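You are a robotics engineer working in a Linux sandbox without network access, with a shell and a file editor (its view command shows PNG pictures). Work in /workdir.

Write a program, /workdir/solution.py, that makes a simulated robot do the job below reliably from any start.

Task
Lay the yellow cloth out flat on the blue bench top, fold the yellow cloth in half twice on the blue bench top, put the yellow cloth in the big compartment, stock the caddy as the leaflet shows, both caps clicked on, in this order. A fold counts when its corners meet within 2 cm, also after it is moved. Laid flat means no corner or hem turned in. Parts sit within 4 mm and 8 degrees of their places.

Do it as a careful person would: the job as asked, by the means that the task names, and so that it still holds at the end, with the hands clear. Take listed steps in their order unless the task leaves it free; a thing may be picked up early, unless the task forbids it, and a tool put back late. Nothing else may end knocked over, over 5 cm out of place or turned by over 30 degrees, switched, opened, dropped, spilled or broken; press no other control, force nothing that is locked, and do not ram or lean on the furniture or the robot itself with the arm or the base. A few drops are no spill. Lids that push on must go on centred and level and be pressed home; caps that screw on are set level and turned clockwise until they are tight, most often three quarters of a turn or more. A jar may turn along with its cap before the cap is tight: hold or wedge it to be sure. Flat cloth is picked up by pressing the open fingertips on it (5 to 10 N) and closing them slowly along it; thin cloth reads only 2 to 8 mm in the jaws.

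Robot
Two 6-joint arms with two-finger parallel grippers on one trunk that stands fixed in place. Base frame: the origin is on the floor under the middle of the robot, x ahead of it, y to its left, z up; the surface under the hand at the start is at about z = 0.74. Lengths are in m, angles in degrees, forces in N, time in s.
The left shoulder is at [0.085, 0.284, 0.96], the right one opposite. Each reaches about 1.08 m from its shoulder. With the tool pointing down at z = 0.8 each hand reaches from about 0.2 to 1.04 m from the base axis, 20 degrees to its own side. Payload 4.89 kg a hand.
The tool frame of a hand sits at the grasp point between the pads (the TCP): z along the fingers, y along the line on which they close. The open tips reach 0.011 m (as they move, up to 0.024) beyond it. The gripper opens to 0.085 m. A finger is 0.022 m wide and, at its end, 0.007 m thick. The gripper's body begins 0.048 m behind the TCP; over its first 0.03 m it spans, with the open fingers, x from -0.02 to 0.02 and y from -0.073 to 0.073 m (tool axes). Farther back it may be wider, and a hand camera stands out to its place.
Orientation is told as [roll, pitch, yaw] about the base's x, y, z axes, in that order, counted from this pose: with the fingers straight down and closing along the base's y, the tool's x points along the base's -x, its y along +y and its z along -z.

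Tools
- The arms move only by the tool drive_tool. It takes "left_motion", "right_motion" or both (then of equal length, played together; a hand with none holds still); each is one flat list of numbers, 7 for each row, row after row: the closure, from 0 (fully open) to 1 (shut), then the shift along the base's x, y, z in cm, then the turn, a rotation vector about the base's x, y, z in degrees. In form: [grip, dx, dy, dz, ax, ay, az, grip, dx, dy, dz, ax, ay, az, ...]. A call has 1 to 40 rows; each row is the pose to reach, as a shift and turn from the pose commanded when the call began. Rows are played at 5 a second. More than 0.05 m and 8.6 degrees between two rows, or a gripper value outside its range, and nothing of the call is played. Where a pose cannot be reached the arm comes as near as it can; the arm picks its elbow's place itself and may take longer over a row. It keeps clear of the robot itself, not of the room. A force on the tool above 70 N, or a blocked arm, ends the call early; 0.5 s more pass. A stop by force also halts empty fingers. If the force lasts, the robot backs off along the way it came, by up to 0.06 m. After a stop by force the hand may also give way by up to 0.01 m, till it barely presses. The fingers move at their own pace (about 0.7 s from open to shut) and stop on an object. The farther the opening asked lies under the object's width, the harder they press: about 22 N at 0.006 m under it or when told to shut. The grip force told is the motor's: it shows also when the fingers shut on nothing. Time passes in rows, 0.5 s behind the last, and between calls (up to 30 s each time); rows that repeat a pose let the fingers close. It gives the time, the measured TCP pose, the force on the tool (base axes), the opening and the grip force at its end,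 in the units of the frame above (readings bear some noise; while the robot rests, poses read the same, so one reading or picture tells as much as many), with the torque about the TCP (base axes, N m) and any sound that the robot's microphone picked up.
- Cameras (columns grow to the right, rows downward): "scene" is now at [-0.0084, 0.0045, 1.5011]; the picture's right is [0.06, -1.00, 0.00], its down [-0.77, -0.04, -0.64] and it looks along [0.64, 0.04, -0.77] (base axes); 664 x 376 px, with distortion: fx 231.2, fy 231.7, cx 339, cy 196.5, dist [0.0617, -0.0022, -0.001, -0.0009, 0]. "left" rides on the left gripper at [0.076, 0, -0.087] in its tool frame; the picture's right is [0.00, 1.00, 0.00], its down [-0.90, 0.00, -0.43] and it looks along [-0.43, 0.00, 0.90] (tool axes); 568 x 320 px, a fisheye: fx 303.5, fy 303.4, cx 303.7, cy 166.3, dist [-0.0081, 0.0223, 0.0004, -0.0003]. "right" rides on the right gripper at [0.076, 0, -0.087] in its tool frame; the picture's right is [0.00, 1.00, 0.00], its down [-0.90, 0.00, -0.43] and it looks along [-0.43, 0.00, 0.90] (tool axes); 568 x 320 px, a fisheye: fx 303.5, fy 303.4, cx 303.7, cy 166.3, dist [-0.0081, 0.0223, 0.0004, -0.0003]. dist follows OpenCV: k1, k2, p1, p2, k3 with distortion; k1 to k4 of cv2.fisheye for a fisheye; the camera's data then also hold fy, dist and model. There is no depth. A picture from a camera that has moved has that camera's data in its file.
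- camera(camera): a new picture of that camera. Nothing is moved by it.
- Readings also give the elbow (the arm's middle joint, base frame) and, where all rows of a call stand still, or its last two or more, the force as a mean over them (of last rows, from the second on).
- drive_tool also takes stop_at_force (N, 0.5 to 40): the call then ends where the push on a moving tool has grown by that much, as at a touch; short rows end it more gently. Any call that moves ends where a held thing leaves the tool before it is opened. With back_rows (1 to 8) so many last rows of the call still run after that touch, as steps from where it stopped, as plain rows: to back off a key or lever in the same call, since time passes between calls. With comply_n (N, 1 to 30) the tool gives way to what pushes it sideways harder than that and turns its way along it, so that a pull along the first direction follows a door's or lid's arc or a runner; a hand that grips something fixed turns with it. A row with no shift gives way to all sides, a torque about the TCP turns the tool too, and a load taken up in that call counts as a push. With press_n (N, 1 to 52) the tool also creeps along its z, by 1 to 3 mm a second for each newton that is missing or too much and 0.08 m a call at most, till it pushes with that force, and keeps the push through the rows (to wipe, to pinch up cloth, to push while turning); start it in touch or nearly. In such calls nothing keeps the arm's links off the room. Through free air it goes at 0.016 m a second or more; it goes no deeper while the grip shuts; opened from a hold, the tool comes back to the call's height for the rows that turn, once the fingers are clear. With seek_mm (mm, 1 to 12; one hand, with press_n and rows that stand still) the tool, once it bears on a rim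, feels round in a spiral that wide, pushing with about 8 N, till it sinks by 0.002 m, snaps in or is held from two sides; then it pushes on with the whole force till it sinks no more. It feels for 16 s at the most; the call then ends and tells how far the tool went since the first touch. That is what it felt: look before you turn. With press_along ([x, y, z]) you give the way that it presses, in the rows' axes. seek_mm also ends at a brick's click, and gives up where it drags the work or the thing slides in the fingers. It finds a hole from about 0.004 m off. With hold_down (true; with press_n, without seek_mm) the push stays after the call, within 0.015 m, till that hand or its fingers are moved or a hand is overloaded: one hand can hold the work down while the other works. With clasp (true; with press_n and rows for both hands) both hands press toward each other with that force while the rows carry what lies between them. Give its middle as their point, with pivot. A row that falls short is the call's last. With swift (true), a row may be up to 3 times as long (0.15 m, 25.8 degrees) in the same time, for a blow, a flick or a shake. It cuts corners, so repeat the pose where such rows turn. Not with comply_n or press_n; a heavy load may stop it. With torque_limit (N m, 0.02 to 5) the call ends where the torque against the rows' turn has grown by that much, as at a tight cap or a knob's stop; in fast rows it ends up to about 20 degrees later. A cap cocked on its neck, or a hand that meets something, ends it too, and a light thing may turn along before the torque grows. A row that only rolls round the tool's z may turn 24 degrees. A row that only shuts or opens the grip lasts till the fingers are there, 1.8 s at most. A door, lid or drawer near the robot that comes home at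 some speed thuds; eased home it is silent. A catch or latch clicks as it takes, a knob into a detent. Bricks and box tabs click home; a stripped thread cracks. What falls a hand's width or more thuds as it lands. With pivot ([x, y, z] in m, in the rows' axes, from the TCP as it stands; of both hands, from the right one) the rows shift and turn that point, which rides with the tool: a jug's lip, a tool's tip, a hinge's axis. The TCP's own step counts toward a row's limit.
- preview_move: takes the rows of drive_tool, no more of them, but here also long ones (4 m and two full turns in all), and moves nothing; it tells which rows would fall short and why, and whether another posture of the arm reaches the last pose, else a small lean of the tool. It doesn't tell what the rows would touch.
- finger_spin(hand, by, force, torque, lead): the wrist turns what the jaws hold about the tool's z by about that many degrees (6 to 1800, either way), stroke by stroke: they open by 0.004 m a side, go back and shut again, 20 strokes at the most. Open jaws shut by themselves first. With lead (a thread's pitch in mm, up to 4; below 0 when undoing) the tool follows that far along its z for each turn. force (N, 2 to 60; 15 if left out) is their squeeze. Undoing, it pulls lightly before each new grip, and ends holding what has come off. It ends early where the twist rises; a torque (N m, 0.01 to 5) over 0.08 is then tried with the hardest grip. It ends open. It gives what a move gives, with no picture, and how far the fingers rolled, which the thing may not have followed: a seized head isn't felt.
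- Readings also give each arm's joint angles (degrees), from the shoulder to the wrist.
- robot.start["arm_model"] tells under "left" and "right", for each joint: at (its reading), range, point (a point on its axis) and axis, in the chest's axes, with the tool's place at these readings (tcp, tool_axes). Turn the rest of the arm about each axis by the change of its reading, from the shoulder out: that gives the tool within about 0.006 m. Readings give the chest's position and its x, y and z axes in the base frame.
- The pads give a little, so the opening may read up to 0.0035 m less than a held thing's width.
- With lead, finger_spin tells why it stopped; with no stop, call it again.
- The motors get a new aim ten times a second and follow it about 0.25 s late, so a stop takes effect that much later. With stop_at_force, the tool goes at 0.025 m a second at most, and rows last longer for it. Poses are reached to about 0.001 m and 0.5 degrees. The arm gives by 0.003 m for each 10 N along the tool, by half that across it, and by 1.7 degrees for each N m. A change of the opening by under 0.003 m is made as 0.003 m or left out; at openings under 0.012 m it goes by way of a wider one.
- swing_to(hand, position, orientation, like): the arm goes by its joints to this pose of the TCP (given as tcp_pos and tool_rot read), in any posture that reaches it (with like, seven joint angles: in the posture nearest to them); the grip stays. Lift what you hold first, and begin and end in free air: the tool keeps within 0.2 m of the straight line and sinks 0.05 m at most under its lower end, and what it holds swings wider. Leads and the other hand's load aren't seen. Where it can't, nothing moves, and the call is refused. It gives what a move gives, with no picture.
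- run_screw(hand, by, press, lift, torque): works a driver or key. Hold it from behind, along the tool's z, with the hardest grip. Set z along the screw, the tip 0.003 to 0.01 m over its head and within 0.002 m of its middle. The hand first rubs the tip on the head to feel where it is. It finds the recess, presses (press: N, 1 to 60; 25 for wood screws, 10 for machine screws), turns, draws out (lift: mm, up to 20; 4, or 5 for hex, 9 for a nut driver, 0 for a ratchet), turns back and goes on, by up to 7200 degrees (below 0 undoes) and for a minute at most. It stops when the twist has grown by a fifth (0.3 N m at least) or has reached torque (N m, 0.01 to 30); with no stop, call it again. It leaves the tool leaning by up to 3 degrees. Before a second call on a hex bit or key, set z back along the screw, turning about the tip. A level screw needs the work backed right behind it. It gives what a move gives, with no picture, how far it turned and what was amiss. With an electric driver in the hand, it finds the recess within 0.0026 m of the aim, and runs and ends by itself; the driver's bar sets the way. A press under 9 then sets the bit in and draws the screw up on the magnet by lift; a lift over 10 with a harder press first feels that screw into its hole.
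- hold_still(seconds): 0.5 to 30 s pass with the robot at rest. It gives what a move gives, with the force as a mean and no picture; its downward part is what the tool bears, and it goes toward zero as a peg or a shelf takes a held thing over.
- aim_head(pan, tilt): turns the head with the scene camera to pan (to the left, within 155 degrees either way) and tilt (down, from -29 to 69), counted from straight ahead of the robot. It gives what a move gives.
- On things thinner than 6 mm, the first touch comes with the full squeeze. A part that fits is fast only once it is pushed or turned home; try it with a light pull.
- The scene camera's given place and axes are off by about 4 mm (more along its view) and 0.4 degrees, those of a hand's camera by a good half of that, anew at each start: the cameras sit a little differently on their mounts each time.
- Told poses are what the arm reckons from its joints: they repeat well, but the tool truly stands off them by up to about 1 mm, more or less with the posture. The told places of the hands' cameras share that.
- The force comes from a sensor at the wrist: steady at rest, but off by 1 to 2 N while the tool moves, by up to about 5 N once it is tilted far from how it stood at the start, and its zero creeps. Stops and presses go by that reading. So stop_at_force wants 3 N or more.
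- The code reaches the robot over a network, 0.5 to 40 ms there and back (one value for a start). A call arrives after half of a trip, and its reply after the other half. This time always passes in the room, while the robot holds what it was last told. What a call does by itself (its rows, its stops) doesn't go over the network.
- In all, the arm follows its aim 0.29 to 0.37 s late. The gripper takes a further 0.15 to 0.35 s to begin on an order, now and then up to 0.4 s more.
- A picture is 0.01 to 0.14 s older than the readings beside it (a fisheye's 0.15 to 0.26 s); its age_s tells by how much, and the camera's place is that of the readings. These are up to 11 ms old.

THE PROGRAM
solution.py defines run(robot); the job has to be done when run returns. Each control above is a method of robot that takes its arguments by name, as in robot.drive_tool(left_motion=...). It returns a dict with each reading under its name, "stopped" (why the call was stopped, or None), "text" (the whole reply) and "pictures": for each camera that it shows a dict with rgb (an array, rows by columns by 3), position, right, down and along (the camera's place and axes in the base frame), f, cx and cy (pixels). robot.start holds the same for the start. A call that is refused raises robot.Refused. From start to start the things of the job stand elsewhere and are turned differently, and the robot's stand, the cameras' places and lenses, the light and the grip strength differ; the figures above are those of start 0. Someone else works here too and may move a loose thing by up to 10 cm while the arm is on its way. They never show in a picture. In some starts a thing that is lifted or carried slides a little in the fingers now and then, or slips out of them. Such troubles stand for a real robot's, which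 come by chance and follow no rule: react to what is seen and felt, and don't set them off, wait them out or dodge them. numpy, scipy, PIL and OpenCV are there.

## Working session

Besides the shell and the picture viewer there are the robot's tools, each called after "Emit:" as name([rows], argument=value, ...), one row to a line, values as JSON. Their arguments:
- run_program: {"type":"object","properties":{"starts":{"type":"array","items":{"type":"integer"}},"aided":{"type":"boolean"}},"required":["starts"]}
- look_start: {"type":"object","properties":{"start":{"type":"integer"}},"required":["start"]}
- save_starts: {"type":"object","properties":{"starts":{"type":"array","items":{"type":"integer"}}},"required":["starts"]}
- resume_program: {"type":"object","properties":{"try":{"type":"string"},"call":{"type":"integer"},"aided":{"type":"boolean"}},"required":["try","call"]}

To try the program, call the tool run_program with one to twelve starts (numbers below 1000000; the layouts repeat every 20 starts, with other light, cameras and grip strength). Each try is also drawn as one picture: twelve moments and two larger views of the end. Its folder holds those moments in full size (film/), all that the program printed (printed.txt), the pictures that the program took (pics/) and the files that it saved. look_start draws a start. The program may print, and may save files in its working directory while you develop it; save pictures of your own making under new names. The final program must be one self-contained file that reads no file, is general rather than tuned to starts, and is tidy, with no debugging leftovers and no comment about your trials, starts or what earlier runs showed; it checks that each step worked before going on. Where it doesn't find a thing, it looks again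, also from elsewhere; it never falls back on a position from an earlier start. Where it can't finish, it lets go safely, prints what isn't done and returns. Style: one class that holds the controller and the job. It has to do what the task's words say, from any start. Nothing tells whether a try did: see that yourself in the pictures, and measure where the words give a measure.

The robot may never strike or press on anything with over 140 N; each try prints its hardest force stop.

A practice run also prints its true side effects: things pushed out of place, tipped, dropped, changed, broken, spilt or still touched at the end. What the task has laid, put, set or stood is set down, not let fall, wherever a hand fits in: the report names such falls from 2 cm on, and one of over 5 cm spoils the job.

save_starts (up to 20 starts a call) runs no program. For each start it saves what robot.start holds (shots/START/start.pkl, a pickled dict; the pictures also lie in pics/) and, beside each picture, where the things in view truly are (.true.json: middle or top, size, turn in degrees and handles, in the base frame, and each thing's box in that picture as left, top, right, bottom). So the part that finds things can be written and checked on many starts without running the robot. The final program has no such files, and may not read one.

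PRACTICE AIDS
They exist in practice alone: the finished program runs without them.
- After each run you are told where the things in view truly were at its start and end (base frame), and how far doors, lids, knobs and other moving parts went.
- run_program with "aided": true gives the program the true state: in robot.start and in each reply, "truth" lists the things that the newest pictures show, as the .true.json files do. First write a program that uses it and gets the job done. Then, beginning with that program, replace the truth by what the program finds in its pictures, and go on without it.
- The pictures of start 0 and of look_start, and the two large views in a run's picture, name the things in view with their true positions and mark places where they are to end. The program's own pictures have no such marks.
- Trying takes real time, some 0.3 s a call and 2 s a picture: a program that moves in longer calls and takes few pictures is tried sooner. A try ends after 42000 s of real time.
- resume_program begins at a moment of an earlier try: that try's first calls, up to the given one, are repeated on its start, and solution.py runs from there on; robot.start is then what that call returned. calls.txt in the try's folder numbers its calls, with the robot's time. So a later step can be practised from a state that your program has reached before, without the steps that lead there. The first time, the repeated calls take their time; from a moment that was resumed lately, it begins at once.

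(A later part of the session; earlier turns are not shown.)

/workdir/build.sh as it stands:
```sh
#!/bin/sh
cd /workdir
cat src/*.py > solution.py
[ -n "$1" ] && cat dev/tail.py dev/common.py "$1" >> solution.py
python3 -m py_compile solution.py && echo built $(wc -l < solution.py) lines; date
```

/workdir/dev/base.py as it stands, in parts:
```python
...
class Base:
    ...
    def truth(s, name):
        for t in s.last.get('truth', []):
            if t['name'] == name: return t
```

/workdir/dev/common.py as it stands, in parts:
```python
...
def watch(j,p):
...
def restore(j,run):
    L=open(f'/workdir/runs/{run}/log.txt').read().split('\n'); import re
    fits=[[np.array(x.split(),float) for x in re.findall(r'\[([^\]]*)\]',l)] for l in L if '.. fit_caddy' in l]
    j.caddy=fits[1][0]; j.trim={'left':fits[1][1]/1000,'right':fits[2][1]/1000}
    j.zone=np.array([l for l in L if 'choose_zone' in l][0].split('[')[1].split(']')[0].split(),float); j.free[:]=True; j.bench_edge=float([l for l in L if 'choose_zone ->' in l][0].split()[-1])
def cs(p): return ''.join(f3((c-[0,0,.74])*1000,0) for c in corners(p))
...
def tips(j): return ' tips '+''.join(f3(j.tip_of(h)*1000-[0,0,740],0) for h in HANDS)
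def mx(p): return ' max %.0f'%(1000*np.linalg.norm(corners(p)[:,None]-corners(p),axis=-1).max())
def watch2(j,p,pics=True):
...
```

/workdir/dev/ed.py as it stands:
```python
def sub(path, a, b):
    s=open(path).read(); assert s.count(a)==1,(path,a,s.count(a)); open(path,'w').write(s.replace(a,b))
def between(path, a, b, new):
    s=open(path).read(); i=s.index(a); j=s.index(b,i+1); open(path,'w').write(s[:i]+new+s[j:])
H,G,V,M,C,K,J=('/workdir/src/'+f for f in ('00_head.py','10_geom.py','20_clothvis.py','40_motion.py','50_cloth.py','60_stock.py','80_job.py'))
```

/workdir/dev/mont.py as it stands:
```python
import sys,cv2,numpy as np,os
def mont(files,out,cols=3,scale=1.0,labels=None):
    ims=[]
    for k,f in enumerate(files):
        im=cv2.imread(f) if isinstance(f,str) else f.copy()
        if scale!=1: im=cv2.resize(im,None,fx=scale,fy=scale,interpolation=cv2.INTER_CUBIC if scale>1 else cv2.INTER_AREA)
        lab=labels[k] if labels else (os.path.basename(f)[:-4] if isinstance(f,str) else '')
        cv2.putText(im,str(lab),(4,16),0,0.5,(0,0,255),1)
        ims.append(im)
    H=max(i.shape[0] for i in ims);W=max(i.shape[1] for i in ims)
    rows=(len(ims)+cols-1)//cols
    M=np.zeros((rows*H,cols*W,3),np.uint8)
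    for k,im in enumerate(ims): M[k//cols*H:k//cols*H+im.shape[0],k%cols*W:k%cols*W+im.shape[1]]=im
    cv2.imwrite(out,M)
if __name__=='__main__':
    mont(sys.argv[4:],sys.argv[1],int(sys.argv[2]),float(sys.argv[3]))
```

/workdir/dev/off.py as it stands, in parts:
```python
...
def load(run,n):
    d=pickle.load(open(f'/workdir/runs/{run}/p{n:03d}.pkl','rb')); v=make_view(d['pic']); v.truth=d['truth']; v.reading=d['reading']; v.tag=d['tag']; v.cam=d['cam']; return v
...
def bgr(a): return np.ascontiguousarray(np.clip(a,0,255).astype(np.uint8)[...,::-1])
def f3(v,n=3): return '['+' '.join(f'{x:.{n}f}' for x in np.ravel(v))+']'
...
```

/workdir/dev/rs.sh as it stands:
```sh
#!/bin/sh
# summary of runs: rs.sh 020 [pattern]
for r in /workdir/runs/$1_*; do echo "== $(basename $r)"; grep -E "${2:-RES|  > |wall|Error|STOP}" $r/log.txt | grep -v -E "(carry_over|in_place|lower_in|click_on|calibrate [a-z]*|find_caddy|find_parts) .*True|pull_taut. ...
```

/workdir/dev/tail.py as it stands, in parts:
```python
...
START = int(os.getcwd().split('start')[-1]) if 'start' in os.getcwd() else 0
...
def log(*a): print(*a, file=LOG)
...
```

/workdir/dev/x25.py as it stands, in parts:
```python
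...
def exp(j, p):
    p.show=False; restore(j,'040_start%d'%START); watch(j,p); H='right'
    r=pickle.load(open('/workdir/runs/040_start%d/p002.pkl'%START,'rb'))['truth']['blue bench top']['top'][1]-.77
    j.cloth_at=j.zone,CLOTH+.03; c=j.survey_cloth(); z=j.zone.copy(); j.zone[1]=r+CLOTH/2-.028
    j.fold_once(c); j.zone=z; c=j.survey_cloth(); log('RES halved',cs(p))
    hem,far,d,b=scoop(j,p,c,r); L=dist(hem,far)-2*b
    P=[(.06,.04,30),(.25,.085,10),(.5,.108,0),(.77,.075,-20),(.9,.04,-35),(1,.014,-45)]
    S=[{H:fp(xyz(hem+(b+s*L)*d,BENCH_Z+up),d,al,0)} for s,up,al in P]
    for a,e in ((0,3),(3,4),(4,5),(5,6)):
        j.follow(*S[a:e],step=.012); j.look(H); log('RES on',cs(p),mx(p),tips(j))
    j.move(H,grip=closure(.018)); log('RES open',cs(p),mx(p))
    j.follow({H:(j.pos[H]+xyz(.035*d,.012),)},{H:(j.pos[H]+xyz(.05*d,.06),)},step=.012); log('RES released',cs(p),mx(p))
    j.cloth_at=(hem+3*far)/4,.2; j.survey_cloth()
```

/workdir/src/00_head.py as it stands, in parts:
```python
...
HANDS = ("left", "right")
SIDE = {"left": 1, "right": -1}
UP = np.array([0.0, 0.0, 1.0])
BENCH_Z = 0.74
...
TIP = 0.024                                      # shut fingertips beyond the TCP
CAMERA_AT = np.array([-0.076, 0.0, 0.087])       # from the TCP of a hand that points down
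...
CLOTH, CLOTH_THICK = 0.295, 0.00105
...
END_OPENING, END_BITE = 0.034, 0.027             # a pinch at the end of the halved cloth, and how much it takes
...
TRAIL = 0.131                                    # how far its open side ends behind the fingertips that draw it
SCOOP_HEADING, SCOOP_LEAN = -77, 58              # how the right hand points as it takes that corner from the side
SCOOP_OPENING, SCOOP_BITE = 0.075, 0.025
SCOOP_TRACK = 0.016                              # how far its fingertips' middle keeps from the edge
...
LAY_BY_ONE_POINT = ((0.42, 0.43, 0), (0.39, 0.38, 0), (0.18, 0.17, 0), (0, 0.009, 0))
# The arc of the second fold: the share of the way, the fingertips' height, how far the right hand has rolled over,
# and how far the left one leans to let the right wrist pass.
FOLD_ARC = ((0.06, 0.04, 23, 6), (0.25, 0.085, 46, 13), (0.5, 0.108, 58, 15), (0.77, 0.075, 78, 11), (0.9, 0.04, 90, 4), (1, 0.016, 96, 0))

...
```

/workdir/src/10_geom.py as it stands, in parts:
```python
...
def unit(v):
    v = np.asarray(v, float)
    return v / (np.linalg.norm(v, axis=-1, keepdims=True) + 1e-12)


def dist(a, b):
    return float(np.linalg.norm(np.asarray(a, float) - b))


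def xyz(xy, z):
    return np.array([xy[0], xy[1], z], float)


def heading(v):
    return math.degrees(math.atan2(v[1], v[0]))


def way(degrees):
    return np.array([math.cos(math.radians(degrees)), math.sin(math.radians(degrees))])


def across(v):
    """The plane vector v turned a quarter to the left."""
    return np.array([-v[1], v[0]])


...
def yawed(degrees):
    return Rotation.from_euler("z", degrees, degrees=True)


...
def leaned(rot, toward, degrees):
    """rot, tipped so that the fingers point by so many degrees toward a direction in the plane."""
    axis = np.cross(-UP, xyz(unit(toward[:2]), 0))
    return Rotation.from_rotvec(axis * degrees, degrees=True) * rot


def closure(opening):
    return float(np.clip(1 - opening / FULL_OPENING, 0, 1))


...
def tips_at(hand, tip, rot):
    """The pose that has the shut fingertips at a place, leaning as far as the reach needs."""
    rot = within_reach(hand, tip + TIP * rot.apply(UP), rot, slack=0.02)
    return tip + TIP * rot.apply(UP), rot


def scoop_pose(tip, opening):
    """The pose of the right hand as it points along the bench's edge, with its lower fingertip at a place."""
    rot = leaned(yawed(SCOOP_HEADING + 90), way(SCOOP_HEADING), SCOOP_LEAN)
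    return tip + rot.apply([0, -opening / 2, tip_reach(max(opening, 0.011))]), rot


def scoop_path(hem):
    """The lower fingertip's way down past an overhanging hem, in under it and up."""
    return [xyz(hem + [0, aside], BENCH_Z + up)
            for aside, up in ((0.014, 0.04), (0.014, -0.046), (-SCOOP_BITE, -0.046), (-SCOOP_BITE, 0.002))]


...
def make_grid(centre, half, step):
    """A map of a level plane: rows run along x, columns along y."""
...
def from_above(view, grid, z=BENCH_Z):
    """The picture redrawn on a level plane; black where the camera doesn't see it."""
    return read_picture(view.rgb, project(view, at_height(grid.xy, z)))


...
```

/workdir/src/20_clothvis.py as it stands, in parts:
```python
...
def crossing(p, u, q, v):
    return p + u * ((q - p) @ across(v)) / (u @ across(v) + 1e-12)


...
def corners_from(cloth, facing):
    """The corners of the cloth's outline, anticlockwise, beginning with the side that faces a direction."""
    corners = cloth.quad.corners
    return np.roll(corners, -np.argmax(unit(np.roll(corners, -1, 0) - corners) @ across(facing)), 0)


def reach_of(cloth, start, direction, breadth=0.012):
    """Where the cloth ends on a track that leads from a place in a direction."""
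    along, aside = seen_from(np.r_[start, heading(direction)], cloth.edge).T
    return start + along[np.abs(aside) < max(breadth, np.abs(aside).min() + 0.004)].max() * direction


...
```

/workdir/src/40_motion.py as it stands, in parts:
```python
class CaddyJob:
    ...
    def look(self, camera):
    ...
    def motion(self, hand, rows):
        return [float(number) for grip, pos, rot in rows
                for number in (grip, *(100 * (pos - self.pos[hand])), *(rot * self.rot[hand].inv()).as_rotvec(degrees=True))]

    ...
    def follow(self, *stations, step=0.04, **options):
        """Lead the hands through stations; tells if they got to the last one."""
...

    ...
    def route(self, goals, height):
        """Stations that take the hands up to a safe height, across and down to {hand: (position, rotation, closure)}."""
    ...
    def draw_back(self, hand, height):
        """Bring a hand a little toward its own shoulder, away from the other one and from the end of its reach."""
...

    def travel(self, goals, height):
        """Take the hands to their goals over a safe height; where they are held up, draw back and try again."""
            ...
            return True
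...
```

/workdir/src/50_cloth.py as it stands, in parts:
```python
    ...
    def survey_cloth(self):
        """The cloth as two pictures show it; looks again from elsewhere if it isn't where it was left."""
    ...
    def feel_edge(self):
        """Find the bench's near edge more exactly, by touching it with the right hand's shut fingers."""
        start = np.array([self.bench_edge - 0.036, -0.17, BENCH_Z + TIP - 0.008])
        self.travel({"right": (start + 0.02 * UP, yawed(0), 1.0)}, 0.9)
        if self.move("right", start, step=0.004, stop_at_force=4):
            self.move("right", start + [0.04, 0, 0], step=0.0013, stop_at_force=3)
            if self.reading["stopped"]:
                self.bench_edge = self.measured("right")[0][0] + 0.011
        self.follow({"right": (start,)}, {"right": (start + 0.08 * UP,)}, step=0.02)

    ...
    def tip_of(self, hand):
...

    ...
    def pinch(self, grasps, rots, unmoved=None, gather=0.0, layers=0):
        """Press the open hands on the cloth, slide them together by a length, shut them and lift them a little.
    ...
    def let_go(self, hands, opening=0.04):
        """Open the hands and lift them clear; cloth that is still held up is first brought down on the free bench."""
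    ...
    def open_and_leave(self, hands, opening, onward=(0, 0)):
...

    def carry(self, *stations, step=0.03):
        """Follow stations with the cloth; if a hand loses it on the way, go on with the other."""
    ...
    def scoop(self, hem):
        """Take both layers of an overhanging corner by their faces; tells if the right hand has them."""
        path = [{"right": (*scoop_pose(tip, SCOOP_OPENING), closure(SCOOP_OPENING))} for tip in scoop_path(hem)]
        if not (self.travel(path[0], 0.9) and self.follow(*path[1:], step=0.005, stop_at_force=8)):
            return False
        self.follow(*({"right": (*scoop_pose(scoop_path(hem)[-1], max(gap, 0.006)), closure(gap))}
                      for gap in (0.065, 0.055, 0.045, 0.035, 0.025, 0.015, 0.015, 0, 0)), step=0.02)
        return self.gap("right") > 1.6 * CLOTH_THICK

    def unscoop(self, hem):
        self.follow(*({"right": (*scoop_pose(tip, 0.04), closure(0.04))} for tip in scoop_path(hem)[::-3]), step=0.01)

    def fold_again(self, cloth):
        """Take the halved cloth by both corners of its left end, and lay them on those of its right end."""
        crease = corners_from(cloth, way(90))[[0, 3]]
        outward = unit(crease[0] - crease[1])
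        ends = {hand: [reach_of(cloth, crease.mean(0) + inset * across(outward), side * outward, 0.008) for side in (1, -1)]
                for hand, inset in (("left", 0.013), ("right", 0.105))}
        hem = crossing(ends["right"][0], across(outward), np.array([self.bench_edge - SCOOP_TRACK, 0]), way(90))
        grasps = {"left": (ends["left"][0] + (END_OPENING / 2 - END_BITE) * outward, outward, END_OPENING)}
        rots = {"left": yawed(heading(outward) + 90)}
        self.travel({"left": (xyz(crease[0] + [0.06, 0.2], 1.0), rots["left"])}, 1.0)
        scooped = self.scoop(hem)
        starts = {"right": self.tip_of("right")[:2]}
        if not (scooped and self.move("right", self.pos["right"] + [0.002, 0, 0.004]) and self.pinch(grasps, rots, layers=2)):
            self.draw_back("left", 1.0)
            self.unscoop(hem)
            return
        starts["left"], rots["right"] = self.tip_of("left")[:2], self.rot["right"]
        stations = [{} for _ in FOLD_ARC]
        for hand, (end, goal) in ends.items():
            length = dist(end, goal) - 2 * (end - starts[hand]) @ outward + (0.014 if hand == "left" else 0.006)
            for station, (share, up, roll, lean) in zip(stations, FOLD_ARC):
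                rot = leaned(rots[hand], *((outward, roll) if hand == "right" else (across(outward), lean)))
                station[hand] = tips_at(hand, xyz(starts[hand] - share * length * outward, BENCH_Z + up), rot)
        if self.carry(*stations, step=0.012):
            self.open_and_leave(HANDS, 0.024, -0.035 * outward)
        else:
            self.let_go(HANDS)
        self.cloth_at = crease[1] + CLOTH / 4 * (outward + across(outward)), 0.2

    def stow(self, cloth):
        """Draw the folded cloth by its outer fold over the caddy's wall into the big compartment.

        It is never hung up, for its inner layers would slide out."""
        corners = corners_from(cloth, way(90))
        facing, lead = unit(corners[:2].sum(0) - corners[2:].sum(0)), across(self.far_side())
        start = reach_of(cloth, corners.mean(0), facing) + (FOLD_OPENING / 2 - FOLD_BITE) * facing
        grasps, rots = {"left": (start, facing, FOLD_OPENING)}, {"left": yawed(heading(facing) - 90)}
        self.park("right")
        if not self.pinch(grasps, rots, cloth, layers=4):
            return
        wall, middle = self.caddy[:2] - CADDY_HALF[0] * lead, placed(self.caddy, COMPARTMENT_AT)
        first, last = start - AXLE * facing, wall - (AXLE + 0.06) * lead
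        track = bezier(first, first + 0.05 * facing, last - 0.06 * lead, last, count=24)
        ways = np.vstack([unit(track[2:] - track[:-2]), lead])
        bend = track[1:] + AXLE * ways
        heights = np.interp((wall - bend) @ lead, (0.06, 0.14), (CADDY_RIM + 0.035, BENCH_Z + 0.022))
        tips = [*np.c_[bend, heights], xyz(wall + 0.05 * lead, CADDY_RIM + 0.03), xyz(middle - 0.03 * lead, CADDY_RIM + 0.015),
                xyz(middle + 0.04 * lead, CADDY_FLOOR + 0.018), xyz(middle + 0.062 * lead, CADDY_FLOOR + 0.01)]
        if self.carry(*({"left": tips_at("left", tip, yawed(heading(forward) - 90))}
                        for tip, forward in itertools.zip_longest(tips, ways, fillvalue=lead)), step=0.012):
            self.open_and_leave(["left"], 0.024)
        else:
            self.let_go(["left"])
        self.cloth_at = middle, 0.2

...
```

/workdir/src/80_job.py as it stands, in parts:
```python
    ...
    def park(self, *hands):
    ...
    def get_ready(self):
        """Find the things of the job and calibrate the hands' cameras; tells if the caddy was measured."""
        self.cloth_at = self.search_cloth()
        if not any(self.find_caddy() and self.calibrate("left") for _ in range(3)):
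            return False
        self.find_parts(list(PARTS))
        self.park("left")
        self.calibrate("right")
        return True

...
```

Emit:
resume_program(try="040_start89", call=70, aided=true)

```text
start 89: the program ran to its end; ended at 259 s after 53 calls; force stops 0; side effects: none; picture: runs/044_start89/film.png
truly, at the start (base frame, m): yellow cloth middle [0.649, -0.271, 0.76], its own corners [[0.552, -0.319, 0.741], [0.653, -0.288, 0.741], [0.723, -0.155, 0.742], [0.653, -0.343, 0.741]], 26% lying open; blue bench top top [0.78, 0.17, 0.74], turned -90.0 degrees; big compartment top [0.657, 0.171, 0.748], turned -86.0 degrees; cleaning caddy middle [0.661, 0.112, 0.756], turned -86.0 degrees; spray bottle middle [0.468, 0.203, 0.794], turned -90.0 degrees; dust puffer middle [0.468, 0.142, 0.8], turned -90.0 degrees; gel pot middle [0.484, 0.011, 0.766], turned 110.0 degrees; key brush middle [0.484, -0.053, 0.785], turned -100.0 degrees; swab tube middle [0.402, 0.056, 0.779], turned -36.0 degrees; spray cap middle [0.468, 0.25, 0.756], turned -90.0 degrees; swab tube cap middle [0.41, 0.173, 0.748], turned 110.0 degrees; stock tray middle [0.468, 0.1, 0.746], turned -90.0 degrees; caddy leaflet middle [0.928, 0.123, 0.873], turned -93.0 degrees
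truly, at the end (base frame, m): yellow cloth middle [0.442, -0.342, 0.741], its own corners [[0.402, -0.496, 0.746], [0.359, -0.21, 0.722], [0.359, -0.208, 0.717], [0.402, -0.497, 0.741]], 50% lying open; blue bench top top [0.78, 0.17, 0.74], turned -90.0 degrees; big compartment top [0.657, 0.171, 0.748], turned -86.0 degrees; cleaning caddy middle [0.661, 0.112, 0.756], turned -86.0 degrees; spray bottle middle [0.468, 0.203, 0.794], turned -90.0 degrees; dust puffer middle [0.468, 0.142, 0.8], turned -90.0 degrees; gel pot middle [0.484, 0.011, 0.766], turned 110.0 degrees; key brush middle [0.484, -0.053, 0.785], turned -100.0 degrees; swab tube middle [0.402, 0.056, 0.779], turned -36.0 degrees; spray cap middle [0.468, 0.25, 0.756], turned -90.0 degrees; swab tube cap middle [0.41, 0.173, 0.748], turned 110.0 degrees; stock tray middle [0.468, 0.1, 0.746], turned -90.0 degrees
```

```bash
cd /workdir; dev/rs.sh 044 'RES|  > |Error|STOP|reach' 260
```

```text
== 044_start89
S 0.96 [290 288 288 287] wavy 4.9 blunt 6.9 | [288 412 287 285 401 289] z[2 2 4 21] open 0.96
RES pv 0.28 -0.2 left hand would fall short: row 12, 13 (row 12: the arm would meet the other arm; short by 0.062 m and 0.0 degrees; another posture of the arm reaches the last pose)
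RES pv 0.28 -0.1 left hand would fall short: row 12, 13 (row 12: the arm would meet the other arm; short by 0.219 m and 0.0 degrees; another posture of the arm reaches the last pose)
RES pv 0.33 0.0 left hand would fall short: row 12, 13 (row 12: the arm would meet the other arm; short by 0.212 m and 0.0 degrees; another posture of the arm reaches the last pose)
RES pv 0.43 -0.15 left hand would fall short: row 12 (row 12: the arm would meet the other arm; short by 0.022 m and 0.0 degrees; another posture of the arm reaches the last pose)
RES pv 0.43 -0.06 left hand would fall short: row 12, 13 (row 12: the arm would meet the other arm; short by 0.069 m and 0.0 degrees; another posture of the arm reaches the last pose)
pinch -> True 2.5 2.5
lay_down -> True 2.5 2.5
RES held 2.5 2.5  [405 -499 6][361 -211 -13][360 -209 -20][404 -499 1]  max 295  tips [483 -208 13][528 -461 13]
fold_once -> None
S 0.49 [296 150 292 137] wavy 5.6 blunt 8.8 | [292 295 5 7 292 294] z[6 -14 -21 1] open 0.50
RES True [405 -499 6][361 -211 -14][361 -209 -21][404 -499 1]  max 295
RES hem [365 -208] over [20 20]
RES scoop True 85.3 2.5  [402 -496 6][353 -214 18][354 -213 18][402 -497 1]  tips [554 11 236][365 -234 5]
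#29 t227.4 pinch<fold_again L[0.4825 -0.1974 0.7745][4 -0 -169] F[0.0 -0.1 -0.1] T[0.04 0.02 0.02] g34.1/0  left hand out of reach, approached as far as the arm can: row 2 (row 2: the arm would meet the other arm; short by 0.004 m and 0.0 degrees)
pinch -> False 40.0 2.5
fold_again -> None
#37 t240.1 view_cloth<survey_cloth L[0.4719 -0.0064 1.0086][4 -0 -141] F[0.0 -0.6 -0.5] T[0.08 0.00 0.03] g85.3/0 R[0.3644 -0.2233 0.9277][-50 2 -2] F[-0.7 -1.1 0.6] T[0.15 -0.13 0.06] g85.3/0  right hand out of reach, approached as far as the arm can: row 7 (
S 0.48 [295 149 294 133] wavy 5.5 blunt 8.3 | [290 293 5 5 291 293] z[6 -18 -23 1] open 0.50
RES False [402 -496 6][359 -210 -18][359 -208 -23][402 -497 1]  max 293
```

```bash
cd /workdir; python3 - <<'E'
exec(open('dev/ed.py').read())
sub(H,'((0.06, 0.04, 23, 6), (0.25, 0.085, 46, 13),','((0.06, 0.04, 23, 13), (0.25, 0.085, 46, 15),')
sub(C,'''        rots = {"left": yawed(heading(outward) + 90)}
        self.travel({"left": (xyz(crease[0] + [0.06, 0.2], 1.0), rots["left"])}, 1.0)
''','''        upright = yawed(heading(outward) + 90)
        rots = {"left": leaned(upright, across(outward), FOLD_ARC[0][3])}
        self.travel({"left": (xyz(crease[0] + [0.06, 0.2], 1.0), rots["left"])}, 1.0)
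''')
sub(C,'''            self.draw_back("left", 1.0)
            self.unscoop(hem)
''','''            self.park("left")
            self.unscoop(hem)
''')
sub(C,'''                rot = leaned(rots[hand], *((outward, roll) if hand == "right" else (across(outward), lean)))
''','''                rot = leaned(rots[hand], outward, roll) if hand == "right" else leaned(upright, across(outward), lean)
''')
E
cat > dev/x27.py <<'E'
def pv(j,p,stations):
    return p.r.preview_move(**{h+'_motion':j.motion(h,[(.5,*s[h][:2]) for s in stations]) for h in stations[0]})['text'][:130].replace('would fall short','').replace('the arm would meet','')
def exp(j, p):
    p.show=False; restore(j,'040_start%d'%START); watch(j,p); watch2(j,p)
    p.truth['blue bench top']=pickle.load(open('/workdir/runs/040_start%d/p002.pkl'%START,'rb'))['truth']['blue bench top']
    j.cloth_at=j.zone,CLOTH+.03; j.bench_edge=p.truth['blue bench top']['top'][0]-.3993; c=j.survey_cloth()
    if START==89:
     for e,y in ((.28,-.2),(.28,-.1),(.28,-.15),(.33,0.),(.33,-.1),(.38,-.05),(.43,-.15),(.43,-.06)):
      for pit in (10,13,17,22):
        o=way(100); hem=np.array([e-SCOOP_TRACK,y]); R=[scoop_pose(t,SCOOP_OPENING) for t in scoop_path(hem)]; cr=hem+.12*way(10)-.01*o; lr=leaned(yawed(190),across(o),pit)
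        W=(xyz(cr+[.06,.2],1.),lr); S=j.route({'left':W,'right':R[0]},.9)+[{'left':W,'right':r} for r in R]+[{'left':tips_at('left',xyz(cr,z),lr),'right':R[-1]} for z in (.88,.82,.742)]
        A=[{'left':tips_at('left',xyz(cr-(.017+s*.255)*o,BENCH_Z+up),leaned(yawed(190),across(o),le)),'right':tips_at('right',xyz(hem-(.025+s*.25)*o,BENCH_Z+up),leaned(R[0][1],o,ro))} for s,up,ro,le in np.array([np.interp(np.arange(0,5.1,.34),range(6),k) for k in np.array(FOLD_ARC).T]).T]
        t=pv(j,p,S+A); log('RES pv',e,y,pit,t)
        if 'every' in t: break
    for step,ok in ((j.fold_once,is_halved),(j.fold_again,is_quartered),(j.stow,j.is_stowed)):
        step(c); c=j.survey_cloth(); log('RES',ok(c),cs(p),mx(p))
        if not ok(c): break
E
./build.sh dev/x27.py
```

```text
built 1899 lines
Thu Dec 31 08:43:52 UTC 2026
```

Emit:
resume_program(try="040_start89", call=70, aided=true)

```text
start 89: the program ran to its end; ended at 268 s after 70 calls; force stops 0; side effects: none; picture: runs/045_start89/film.png
truly, at the start (base frame, m): yellow cloth middle [0.649, -0.271, 0.76], its own corners [[0.552, -0.319, 0.741], [0.653, -0.288, 0.741], [0.723, -0.155, 0.742], [0.653, -0.343, 0.741]], 26% lying open; blue bench top top [0.78, 0.17, 0.74], turned -90.0 degrees; big compartment top [0.657, 0.171, 0.748], turned -86.0 degrees; cleaning caddy middle [0.661, 0.112, 0.756], turned -86.0 degrees; spray bottle middle [0.468, 0.203, 0.794], turned -90.0 degrees; dust puffer middle [0.468, 0.142, 0.8], turned -90.0 degrees; gel pot middle [0.484, 0.011, 0.766], turned 110.0 degrees; key brush middle [0.484, -0.053, 0.785], turned -100.0 degrees; swab tube middle [0.402, 0.056, 0.779], turned -36.0 degrees; spray cap middle [0.468, 0.25, 0.756], turned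 -90.0 degrees; swab tube cap middle [0.41, 0.173, 0.748], turned 110.0 degrees; stock tray middle [0.468, 0.1, 0.746], turned -90.0 degrees; caddy leaflet middle [0.928, 0.123, 0.873], turned -93.0 degrees
truly, at the end (base frame, m): yellow cloth middle [0.443, -0.342, 0.742], its own corners [[0.402, -0.496, 0.746], [0.358, -0.211, 0.724], [0.359, -0.208, 0.719], [0.402, -0.498, 0.741]], 50% lying open; blue bench top top [0.78, 0.17, 0.74], turned -90.0 degrees; big compartment top [0.657, 0.171, 0.748], turned -86.0 degrees; cleaning caddy middle [0.661, 0.112, 0.756], turned -86.0 degrees; spray bottle middle [0.468, 0.203, 0.794], turned -90.0 degrees; dust puffer middle [0.468, 0.142, 0.8], turned -90.0 degrees; gel pot middle [0.484, 0.011, 0.766], turned 110.0 degrees; key brush middle [0.484, -0.053, 0.785], turned -100.0 degrees; swab tube middle [0.402, 0.056, 0.779], turned -36.0 degrees; spray cap middle [0.468, 0.25, 0.756], turned -90.0 degrees; swab tube cap middle [0.41, 0.173, 0.748], turned 110.0 degrees
```

```bash
cd /workdir; dev/rs.sh 045 'RES|  > |Error|STOP|reach' 200
```

```text
== 045_start89
S 0.96 [290 288 288 287] wavy 4.8 blunt 6.8 | [288 412 287 285 401 289] z[2 2 4 21] open 0.96
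RES pv 0.28 -0.2 10 right hand : row 8, 9 (row 8:  the robot's body; short by 0.034 m and 0.0 degrees; another postu
RES pv 0.28 -0.2 13 right hand : row 8, 9 (row 8:  the robot's body; short by 0.034 m and 0.0 degrees; another postu
RES pv 0.28 -0.2 17 right hand : row 8, 9 (row 8:  the robot's body; short by 0.034 m and 0.0 degrees; another postu
RES pv 0.28 -0.2 22 right hand : row 8, 9 (row 8:  the robot's body; short by 0.034 m and 0.0 degrees; another postu
RES pv 0.28 -0.1 10 left hand : row 11, 12, 13, 14 (row 11:  the other arm; short by 0.01 m and 0.0 degrees; another
RES pv 0.28 -0.1 13 left hand : row 13, 14 (row 13:  the other arm; short by 0.02 m and 0.0 degrees; another posture
RES pv 0.28 -0.1 17 right hand : row 8, 9 (row 8:  the robot's body; short by 0.034 m and 0.0 degrees; another postu
RES pv 0.28 -0.1 22 right hand : row 8, 9 (row 8:  the robot's body; short by 0.034 m and 0.0 degrees; another postu
RES pv 0.28 -0.15 10 left hand : row 13 (row 13:  the other arm; short by 0.005 m and 0.0 degrees; another posture of
RES pv 0.28 -0.15 13 right hand : row 8, 9 (row 8:  the robot's body; short by 0.034 m and 0.0 degrees; another postu
RES pv 0.28 -0.15 17 right hand : row 8, 9 (row 8:  the robot's body; short by 0.034 m and 0.0 degrees; another postu
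RES pv 0.28 -0.15 22 right hand : row 8, 9 (row 8:  the robot's body; short by 0.034 m and 0.0 degrees; another postu
RES pv 0.33 0.0 10 left hand : row 11, 12, 13, 14 (row 11:  the other arm; short by 0.02 m and 0.0 degrees; another
RES pv 0.33 0.0 13 left hand : row 13, 14 (row 13:  the other arm; short by 0.048 m and 0.0 degrees; another postur
RES pv 0.33 0.0 17 left hand : row 13, 14 (row 13:  the other arm; short by 0.029 m and 0.0 degrees; another postur
RES pv 0.33 0.0 22 left hand : row 13, 14 (row 13:  the other arm; short by 0.004 m and 0.0 degrees; another postur
RES pv 0.33 -0.1 10 left hand : row 13 (row 13:  the other arm; short by 0.018 m and 0.0 degrees; another posture of
RES pv 0.33 -0.1 13 every row is in reach
RES pv 0.38 -0.05 10 left hand : row 13, 14 (row 13:  the other arm; short by 0.028 m and 0.0 degrees; another postur
RES pv 0.38 -0.05 13 left hand : row 13 (row 13:  the other arm; short by 0.013 m and 0.0 degrees; another posture of
RES pv 0.38 -0.05 17 every row is in reach
RES pv 0.43 -0.15 10 every row is in reach
RES pv 0.43 -0.06 10 left hand : row 13 (row 13:  the other arm; short by 0.011 m and 0.0 degrees; another posture of
RES pv 0.43 -0.06 13 every row is in reach
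pinch -> True 2.5 2.8
lay_down -> True 2.5 2.8
RES held 2.5 2.8  [404 -498 7][361 -210 -12][360 -208 -19][403 -499 1]  max 295  tips [483 -207 13][528 -462 13]
fold_once -> None
S 0.48 [296 150 292 136] wavy 6.1 blunt 8.5 | [291 295 6 8 291 295] z[7 -14 -21 1] open 0.50
RES True [404 -498 7][361 -211 -14][360 -208 -21][403 -499 1]  max 295
RES hem [365 -208] over [20 21]
RES scoop True 85.3 2.5  [402 -496 6][353 -214 19][354 -212 18][402 -498 1]  tips [548 11 237][365 -234 5]
#36 t245.2 pinch<fold_again L[0.4896 -0.2105 0.7888][0 -13 -170] F[0.4 0.8 0.3] T[-0.08 0.08 0.02] g0.0/32 STOP stopped in row 3 (left hand): the held thing left the tool; the commanded pose is now th
pinch -> False 40.0 2.5
fold_again -> None
S 0.48 [297 150 292 135] wavy 5.7 blunt 9.3 | [289 292 5 6 291 294] z[6 -16 -21 1] open 0.50
RES False [402 -496 6][358 -211 -16][359 -208 -21][402 -498 1]  max 294
```

```bash
cd /workdir; grep -E "pinch<fold_again|camera right scoop" runs/045_start89/log.txt | cut -c1-150; python3 - <<'E'
exec(open('/workdir/dev/off.py').read())
L=open('runs/045_start89/log.txt').read().split('\n')
ns=[int(l.split()[0][1:]) for l in L if 'camera' in l]
print([(n,load('045_start89',n).tag) for n in ns])
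n=[n for n in ns if 'scoop' in load('045_start89',n).tag][0]
a=bgr(load('045_start89',n).rgb); v=load('045_start89',ns[3]); b=bgr(from_above(v,make_grid((.44,-.35),(.12,.2),.001))); v=load('045_start89',ns[-1]); c=bgr(from_above(v,make_grid((.44,-.35),(.12,.2),.001)))
o=np.zeros((480,568+400,3),np.uint8); o[:320,:568]=a; o[:240,568:]=b; o[240:,568:]=c; cv2.imwrite('tmp/a.png',o)
E
```

```text
#25 camera right scoop<fold_again
#27 t225.5 pinch<fold_again L[0.4872 -0.1966 0.8139][5 -13 -170] F[0.3 0.0 0.7] T[0.03 0.03 0.02] g33.5/0 
#28 t226.6 pinch<fold_again L[0.4871 -0.1967 0.7788][5 -13 -170] F[0.5 -0.1 1.3] T[0.04 0.04 0.03] g33.5/0 
#29 t227.9 pinch<fold_again L[0.4872 -0.1967 0.7670][5 -13 -170] F[0.0 0.1 2.8] T[0.07 0.08 0.02] g34.1/0 
#30 t234.0 pinch<fold_again L[0.4904 -0.2107 0.7673][5 -13 -170] F[0.2 2.3 7.2] T[-0.02 0.11 0.02] g0.0/31 
#31 t235.3 pinch<fold_again L[0.4900 -0.2121 0.7901][0 -13 -169] F[0.0 0.0 -0.5] T[0.00 0.04 0.02] g0.0/31 
#32 t236.9 pinch<fold_again L[0.4869 -0.1953 0.7881][4 -13 -170] F[0.9 -0.4 0.0] T[0.07 0.14 -0.02] g34.1/0 
#33 t237.8 pinch<fold_again L[0.4868 -0.1954 0.7779][4 -13 -170] F[1.0 0.4 0.4] T[-0.02 0.13 0.02] g34.1/0 
#34 t239.1 pinch<fold_again L[0.4868 -0.1956 0.7670][4 -13 -170] F[0.0 0.6 3.9] T[0.05 0.12 0.03] g34.1/0 
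#35 t244.1 pinch<fold_again L[0.4900 -0.2088 0.7673][5 -13 -170] F[1.3 2.3 8.0] T[0.01 0.17 0.00] g0.0/31 
#36 t245.2 pinch<fold_again L[0.4896 -0.2105 0.7888][0 -13 -170] F[0.4 0.8 0.3] T[-0.08 0.08 0.02] g0.0/32 STOP stopped in row 3 (left hand): the held
#37 t246.8 pinch<fold_again L[0.4874 -0.1962 0.7885][5 -13 -171] F[1.2 -0.7 0.1] T[0.13 0.16 -0.02] g34.1/0 
#38 t247.9 pinch<fold_again L[0.4872 -0.1962 0.7734][5 -13 -171] F[0.7 0.7 0.7] T[-0.06 0.09 0.05] g34.1/0 
[(2, 'view_cloth<survey_cloth'), (4, 'view_cloth<survey_cloth'), (8, 'pinch<fold_once'), (9, 'pinch<fold_once'), (18, 'view_cloth<survey_cloth'), (20, 'view_cloth<survey_cloth'), (25, 'scoop<fold_again'), (44, 'view_cloth<survey_cloth'), (46, 'view_cloth<survey_cloth')]
```

View /workdir/tmp/a.png

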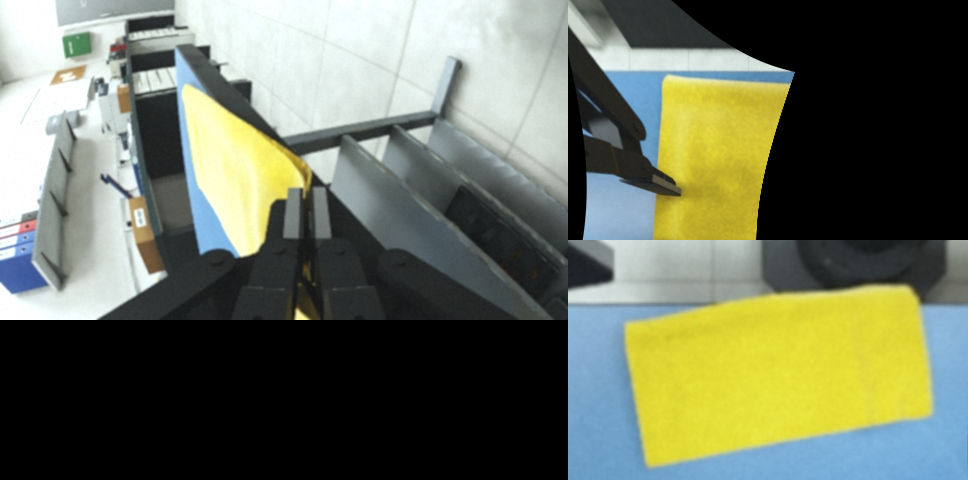

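```bash
cd /workdir; cat > dev/x26.py <<'E'
def pv(j,p,stations):
    t=p.r.preview_move(**{h+'_motion':j.motion(h,[(.5,*s[h][:2]) for s in stations]) for h in stations[0]})['text']
    import re
    return 'ok' if 'every' in t else ' '.join(f"{h[0]}:{r}:{w[-4:]}:{s}" for h,r,w,s in re.findall(r'(left|right) hand would fall short: row ([\d, ]*) \(row \d+: ([^;]*); short by ([\d.]*)',t)) or t[:100]
def exp(j,p):
    global SCOOP_HEADING,SCOOP_LEAN
    j.park('left'); j.travel({'right':(np.array([.4,-.25,.95]),yawed(0),0)},.95)
    for y in (-.17,-.22,-.12): log('RES feel',y,[pv(j,p,[{'right':(np.array([x,y,z]),yawed(yaw))} for z in (.9,.756)]) for x,yaw in ((.24,0),(.25,0),(.24,45),(.24,90))])
    for y in (-.19,-.12):
      for hd,tr in ((-77,.016),(-83,.019),(-90,.022)):
        o=[]
        for le in (48,58,66):
            SCOOP_HEADING,SCOOP_LEAN=hd,le; hem=np.array([.28-tr,y]); R=[scoop_pose(t,SCOOP_OPENING) for t in scoop_path(hem)]
            o.append(pv(j,p,[{'right':r} for r in R]))
        log('RES scoop',y,hd,o)
    SCOOP_HEADING,SCOOP_LEAN=-77,58
    for e,y in ((.28,-.19),(.28,-.15),(.28,-.1),(.33,-.06),(.33,-.17),(.38,-.05),(.38,-.19),(.43,-.15),(.43,-.06)):
      out=[]
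      for away in (0,4,8):
        o=way(100); hem=np.array([e-SCOOP_TRACK,y]); R=scoop_pose(scoop_path(hem)[-1],.006); cr=hem+.117*way(10)-.01*o; lr=leaned(yawed(190),-o,4.5)
        ur=leaned(leaned(R[1],o,58),-across(o),away); U=(xyz(hem-.025*o,.752)+TIP*ur.apply(UP),ur)
        W=(xyz(cr+[.06,.2],1.),lr); S=[{'left':W,'right':U}]+[{'left':tips_at('left',xyz(cr,z),lr),'right':U} for z in (.88,.82,.742)]
        arc=np.array(((.06,.04,58,8),(.25,.085,58,14),(.5,.108,62,15),(.77,.075,78,11),(.9,.04,90,4),(1,.016,96,0)))
        A=[{'left':tips_at('left',xyz(cr-(.017+s*.255)*o,BENCH_Z+up),leaned(yawed(190),across(o),le)),'right':tips_at('right',xyz(hem-(.025+s*.25)*o,BENCH_Z+up),leaned(R[1],o,ro))} for s,up,ro,le in np.array([np.interp(np.arange(0,5.1,.5),range(6),k) for k in arc.T]).T]
        out.append(pv(j,p,j.route(S[0],.9)[1:3]+S+A))
      log('RES fold',e,y,out)
E
./build.sh dev/x26.py
```

```text
built 1908 lines
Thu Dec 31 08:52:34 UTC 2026
```

Emit:
run_program(starts=[0], aided=true)

```text
start 0: the program ran to its end; ended at 6 s after 59 calls; force stops 0; side effects: none; picture: runs/046_start0/film.png
truly, at the start (base frame, m): yellow cloth middle [0.639, -0.17, 0.762], its own corners [[0.54, -0.207, 0.741], [0.647, -0.199, 0.741], [0.723, -0.066, 0.741], [0.604, -0.197, 0.79]], 19% lying open; blue bench top top [0.78, 0.32, 0.74], turned -90.0 degrees; big compartment top [0.646, 0.291, 0.748], turned -91.0 degrees; cleaning caddy middle [0.645, 0.232, 0.756], turned -91.0 degrees; spray bottle middle [0.468, 0.353, 0.794], turned -90.0 degrees; dust puffer middle [0.468, 0.292, 0.8], turned -90.0 degrees; gel pot middle [0.468, 0.104, 0.766], turned -90.0 degrees; key brush middle [0.41, 0.153, 0.781], turned -115.0 degrees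; swab tube middle [0.481, 0.238, 0.783], turned 47.0 degrees; spray cap middle [0.447, 0.406, 0.756], turned -69.0 degrees; swab tube cap middle [0.468, 0.157, 0.752], turned -90.0 degrees; caddy leaflet middle [0.9, 0.328, 0.873], turned -95.0 degrees; stock tray middle [0.468, 0.25, 0.746], turned -90.0 degrees
truly, at the end (base frame, m): yellow cloth middle [0.639, -0.17, 0.762], its own corners [[0.54, -0.207, 0.741], [0.647, -0.199, 0.741], [0.723, -0.066, 0.741], [0.604, -0.197, 0.79]], 19% lying open; blue bench top top [0.78, 0.32, 0.74], turned -90.0 degrees; big compartment top [0.646, 0.291, 0.748], turned -91.0 degrees; cleaning caddy middle [0.645, 0.232, 0.756], turned -91.0 degrees; spray bottle middle [0.468, 0.353, 0.794], turned -90.0 degrees; dust puffer middle [0.468, 0.292, 0.8], turned -90.0 degrees; gel pot middle [0.468, 0.104, 0.766], turned -90.0 degrees; key brush middle [0.41, 0.153, 0.781], turned -115.0 degrees; swab tube middle [0.481, 0.238, 0.783], turned 47.0 degrees; spray cap middle [0.447, 0.406, 0.756], turned -69.0 degrees; swab tube cap middle [0.468, 0.157, 0.752], turned -90.0 degrees
```

```bash
cd /workdir; dev/rs.sh 046 'RES|Error' 200
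```

```text
== 046_start0
RES feel -0.17 ['ok', 'ok', 'ok', 'ok']
RES feel -0.22 ['r:2:body:0.03', 'r:2:body:0.003', 'r:2:body:0.03', 'r:2:body:0.03']
RES feel -0.12 ['ok', 'ok', 'ok', 'ok']
RES scoop -0.19 -77 ['r:2, 3:body:0.017', 'r:2, 3:body:0.032', 'r:2, 3:body:0.044']
RES scoop -0.19 -83 ['r:2, 3:body:0.015', 'r:2, 3:body:0.03', 'r:2, 3:body:0.042']
RES scoop -0.19 -90 ['r:2, 3:body:0.009', 'r:2, 3:body:0.023', 'r:2, 3:body:0.036']
RES scoop -0.12 -77 ['r:2, 3:body:0.017', 'r:2, 3:body:0.031', 'r:2, 3:body:0.044']
RES scoop -0.12 -83 ['r:2, 3:body:0.015', 'r:2, 3:body:0.03', 'r:2, 3:body:0.042']
RES scoop -0.12 -90 ['r:2, 3:body:0.009', 'r:2, 3:body:0.023', 'r:2, 3:body:0.036']
RES fold 0.28 -0.19 ['ok', 'r:3, 4, 5, 6:body:0.012', 'r:3, 4, 5, 6, 7:body:0.04']
RES fold 0.28 -0.15 ['ok', 'ok', 'ok']
RES fold 0.28 -0.1 ['ok', 'ok', 'ok']
RES fold 0.33 -0.06 ['ok', 'ok', 'ok']
RES fold 0.33 -0.17 ['ok', 'ok', 'ok']
RES fold 0.38 -0.05 ['ok', 'ok', 'ok']
RES fold 0.38 -0.19 ['ok', 'ok', 'ok']
RES fold 0.43 -0.15 ['ok', 'ok', 'ok']
RES fold 0.43 -0.06 ['ok', 'ok', 'ok']
```

```bash
cd /workdir
python3 - <<'E'
exec(open('dev/ed.py').read())
between(H,'SCOOP_HEADING, SCOOP_LEAN','AXLE','''SCOOP_HEADING, SCOOP_LEAN, SCOOP_TWIST = -80, 52, 12      # the right hand as it takes that corner, its camera clear of the trunk
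SCOOP_OPENING, SCOOP_BITE = 0.082, 0.024
SCOOP_TRACK = 0.017                              # how far its lower fingertip's middle keeps from the edge
''')
between(H,'# The arc of the second','\n\n','''# The arc of the second fold: the share of the way, the fingertips' height, how far the right hand has rolled over,
# and how far the left one leans to let the right wrist pass.
FOLD_ARC = ((0.06, 0.04, 0, 6), (0.25, 0.085, 0, 12), (0.5, 0.108, 4, 14), (0.77, 0.075, 20, 10), (0.9, 0.04, 32, 4), (1, 0.016, 38, 0))''')
sub(G,'leaned(yawed(SCOOP_HEADING + 90), way(SCOOP_HEADING), SCOOP_LEAN)','leaned(yawed(SCOOP_HEADING + 90), way(SCOOP_HEADING), SCOOP_LEAN) * yawed(SCOOP_TWIST)')
sub(G,'(0.014, -0.046), (-SCOOP_BITE, -0.046)','(0.014, -0.044), (-SCOOP_BITE, -0.044)')
sub(C,'-0.17, BENCH_Z + TIP - 0.008','-0.16, BENCH_Z + TIP - 0.008')
sub(C,'(0.065, 0.055, 0.045, 0.035, 0.025, 0.015, 0.015, 0, 0)','(0.07, 0.058, 0.046, 0.035, 0.025, 0.015, 0.015, 0, 0)')
between(C,'    def unscoop(','    def stow(','''    def unscoop(self, hem):
        path = scoop_path(hem)
        self.follow({"right": scoop_pose(path[-1], 0.006)},
                    *({"right": (*scoop_pose(tip, 0.04), closure(0.04))} for tip in (path[-1], path[-1], path[0])), step=0.01)

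    def fold_again(self, cloth):
        """Take the halved cloth by both corners of its left end, and lay them on those of its right end."""
        crease = corners_from(cloth, way(90))[[0, 3]]
        outward = unit(crease[0] - crease[1])
        near = across(outward)
        ends = {hand: [reach_of(cloth, crease.mean(0) + inset * near, side * outward, 0.008) for side in (1, -1)]
                for hand, inset in (("left", 0.016), ("right", 0.105))}
        hem = crossing(ends["right"][0], near, np.array([self.bench_edge - SCOOP_TRACK, 0]), way(90))
        grasps = {"left": (ends["left"][0] + (END_OPENING / 2 - END_BITE) * outward, outward, END_OPENING)}
        rots = {hand: yawed(heading(outward) + 90 * SIDE[hand]) for hand in HANDS}
        self.travel({"left": (xyz(crease[0] + [0.06, 0.2], 1.0), rots["left"])}, 1.0)
        scooped = self.scoop(hem)
        starts = {"right": self.tip_of("right")[:2]}
        upright = tips_at("right", xyz(starts["right"] - 0.007 * outward - 0.003 * near, BENCH_Z + 0.012), leaned(rots["right"], -near, 4))
        if not (scooped and self.follow({"right": upright}) and self.pinch(grasps, rots, layers=2)):
            self.park("left")
            self.unscoop(hem)
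            return
        starts["left"] = self.tip_of("left")[:2]
        stations = [{} for _ in FOLD_ARC]
        for hand, (end, goal) in ends.items():
            length = dist(end, goal) - 2 * (end - starts[hand]) @ outward + (0.014 if hand == "left" else 0.006)
            for station, (share, up, roll, lean) in zip(stations, FOLD_ARC):
                rot = leaned(rots[hand], outward, roll) if hand == "right" else leaned(rots[hand], near, lean)
                station[hand] = tips_at(hand, xyz(starts[hand] - share * length * outward, BENCH_Z + up), rot)
        if self.carry(*stations, step=0.012):
            self.open_and_leave(HANDS, 0.024, -0.035 * outward)
        else:
            self.let_go(HANDS)
        self.cloth_at = crease[1] + CLOTH / 4 * (outward + near), 0.2

''')
exec(open('dev/off.py').read())
pos,rot=scoop_pose(np.array([0,0,0.]),.082); print(f3(pos+rot.apply(CAMERA_AT)),f3(rot.apply([0,-.082,0])))
SCOOP_TWIST=0; pos,rot=scoop_pose(np.array([0,0,0.]),.082); print(f3(pos+rot.apply(CAMERA_AT)),f3(rot.apply([0,-.082,0])))
E
```

```text
[-0.072 0.032 0.105] [0.025 -0.046 0.063]
[-0.084 0.039 0.093] [0.009 -0.050 0.065]
```

```bash
cd /workdir; cat > dev/x27.py <<'E'
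def pv(j,p,stations):
    return p.r.preview_move(**{h+'_motion':j.motion(h,[(.5,*s[h][:2]) for s in stations]) for h in stations[0]})['text'][:130].replace('would fall short','').replace('the arm would meet','')
def exp(j, p):
    p.show=False; restore(j,'040_start%d'%START); watch(j,p); watch2(j,p)
    p.truth['blue bench top']=pickle.load(open('/workdir/runs/040_start%d/p002.pkl'%START,'rb'))['truth']['blue bench top']
    j.cloth_at=j.zone,CLOTH+.03; j.bench_edge=p.truth['blue bench top']['top'][0]-.3993; c=j.survey_cloth()
    for e in (.28,.275,.27): R=[scoop_pose(t,SCOOP_OPENING) for t in scoop_path(np.array([e-SCOOP_TRACK,-.15]))]; log('RES pv',e,pv(j,p,[{'right':r} for r in R]))
    dr=j.drive
    def drive(rows,**k):
        if 'press_n' in k and list(rows)==['left']: j.look('left'); log('RES before',cs(p),tips(j)); r=dr(rows,**k); j.look('left'); return r
        return dr(rows,**k)
    j.drive=drive
    for step,ok in ((j.fold_once,is_halved),(j.fold_again,is_quartered),(j.stow,j.is_stowed)):
        step(c); c=j.survey_cloth(); log('RES',ok(c),cs(p),mx(p))
        if not ok(c): break
E
./build.sh dev/x27.py
```

```text
built 1900 lines
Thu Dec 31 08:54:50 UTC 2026
```

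Emit:
resume_program(try="040_start89", call=70, aided=true)

```text
start 89: the program ran to its end; ended at 309 s after 65 calls; force stops 0; side effects: none; picture: runs/047_start89/film.png
truly, at the start (base frame, m): yellow cloth middle [0.649, -0.271, 0.76], its own corners [[0.552, -0.319, 0.741], [0.653, -0.288, 0.741], [0.723, -0.155, 0.742], [0.653, -0.343, 0.741]], 26% lying open; blue bench top top [0.78, 0.17, 0.74], turned -90.0 degrees; big compartment top [0.657, 0.171, 0.748], turned -86.0 degrees; cleaning caddy middle [0.661, 0.112, 0.756], turned -86.0 degrees; spray bottle middle [0.468, 0.203, 0.794], turned -90.0 degrees; dust puffer middle [0.468, 0.142, 0.8], turned -90.0 degrees; gel pot middle [0.484, 0.011, 0.766], turned 110.0 degrees; key brush middle [0.484, -0.053, 0.785], turned -100.0 degrees; swab tube middle [0.402, 0.056, 0.779], turned -36.0 degrees; spray cap middle [0.468, 0.25, 0.756], turned -90.0 degrees; swab tube cap middle [0.41, 0.173, 0.748], turned 110.0 degrees; stock tray middle [0.468, 0.1, 0.746], turned -90.0 degrees; caddy leaflet middle [0.928, 0.123, 0.873], turned -93.0 degrees
truly, at the end (base frame, m): yellow cloth middle [0.64, 0.173, 0.752], its own corners [[0.565, 0.119, 0.751], [0.566, 0.105, 0.755], [0.566, 0.107, 0.76], [0.566, 0.115, 0.749]], 25% lying open; blue bench top top [0.78, 0.17, 0.74], turned -90.0 degrees; big compartment top [0.657, 0.171, 0.748], turned -86.0 degrees; cleaning caddy middle [0.661, 0.112, 0.756], turned -86.0 degrees; spray bottle middle [0.468, 0.203, 0.794], turned -90.0 degrees; dust puffer middle [0.468, 0.142, 0.8], turned -90.0 degrees; gel pot middle [0.484, 0.011, 0.766], turned 110.0 degrees; key brush middle [0.484, -0.053, 0.785], turned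 -100.0 degrees; swab tube middle [0.402, 0.056, 0.779], turned -36.0 degrees; spray cap middle [0.468, 0.25, 0.756], turned -90.0 degrees; swab tube cap middle [0.41, 0.173, 0.748], turned 110.0 degrees; caddy leaflet middle [0.928, 0.123, 0.873], turned -93.0 degrees; stock tray middle [0.468, 0.1, 0.746], turned -90.0 degrees
```

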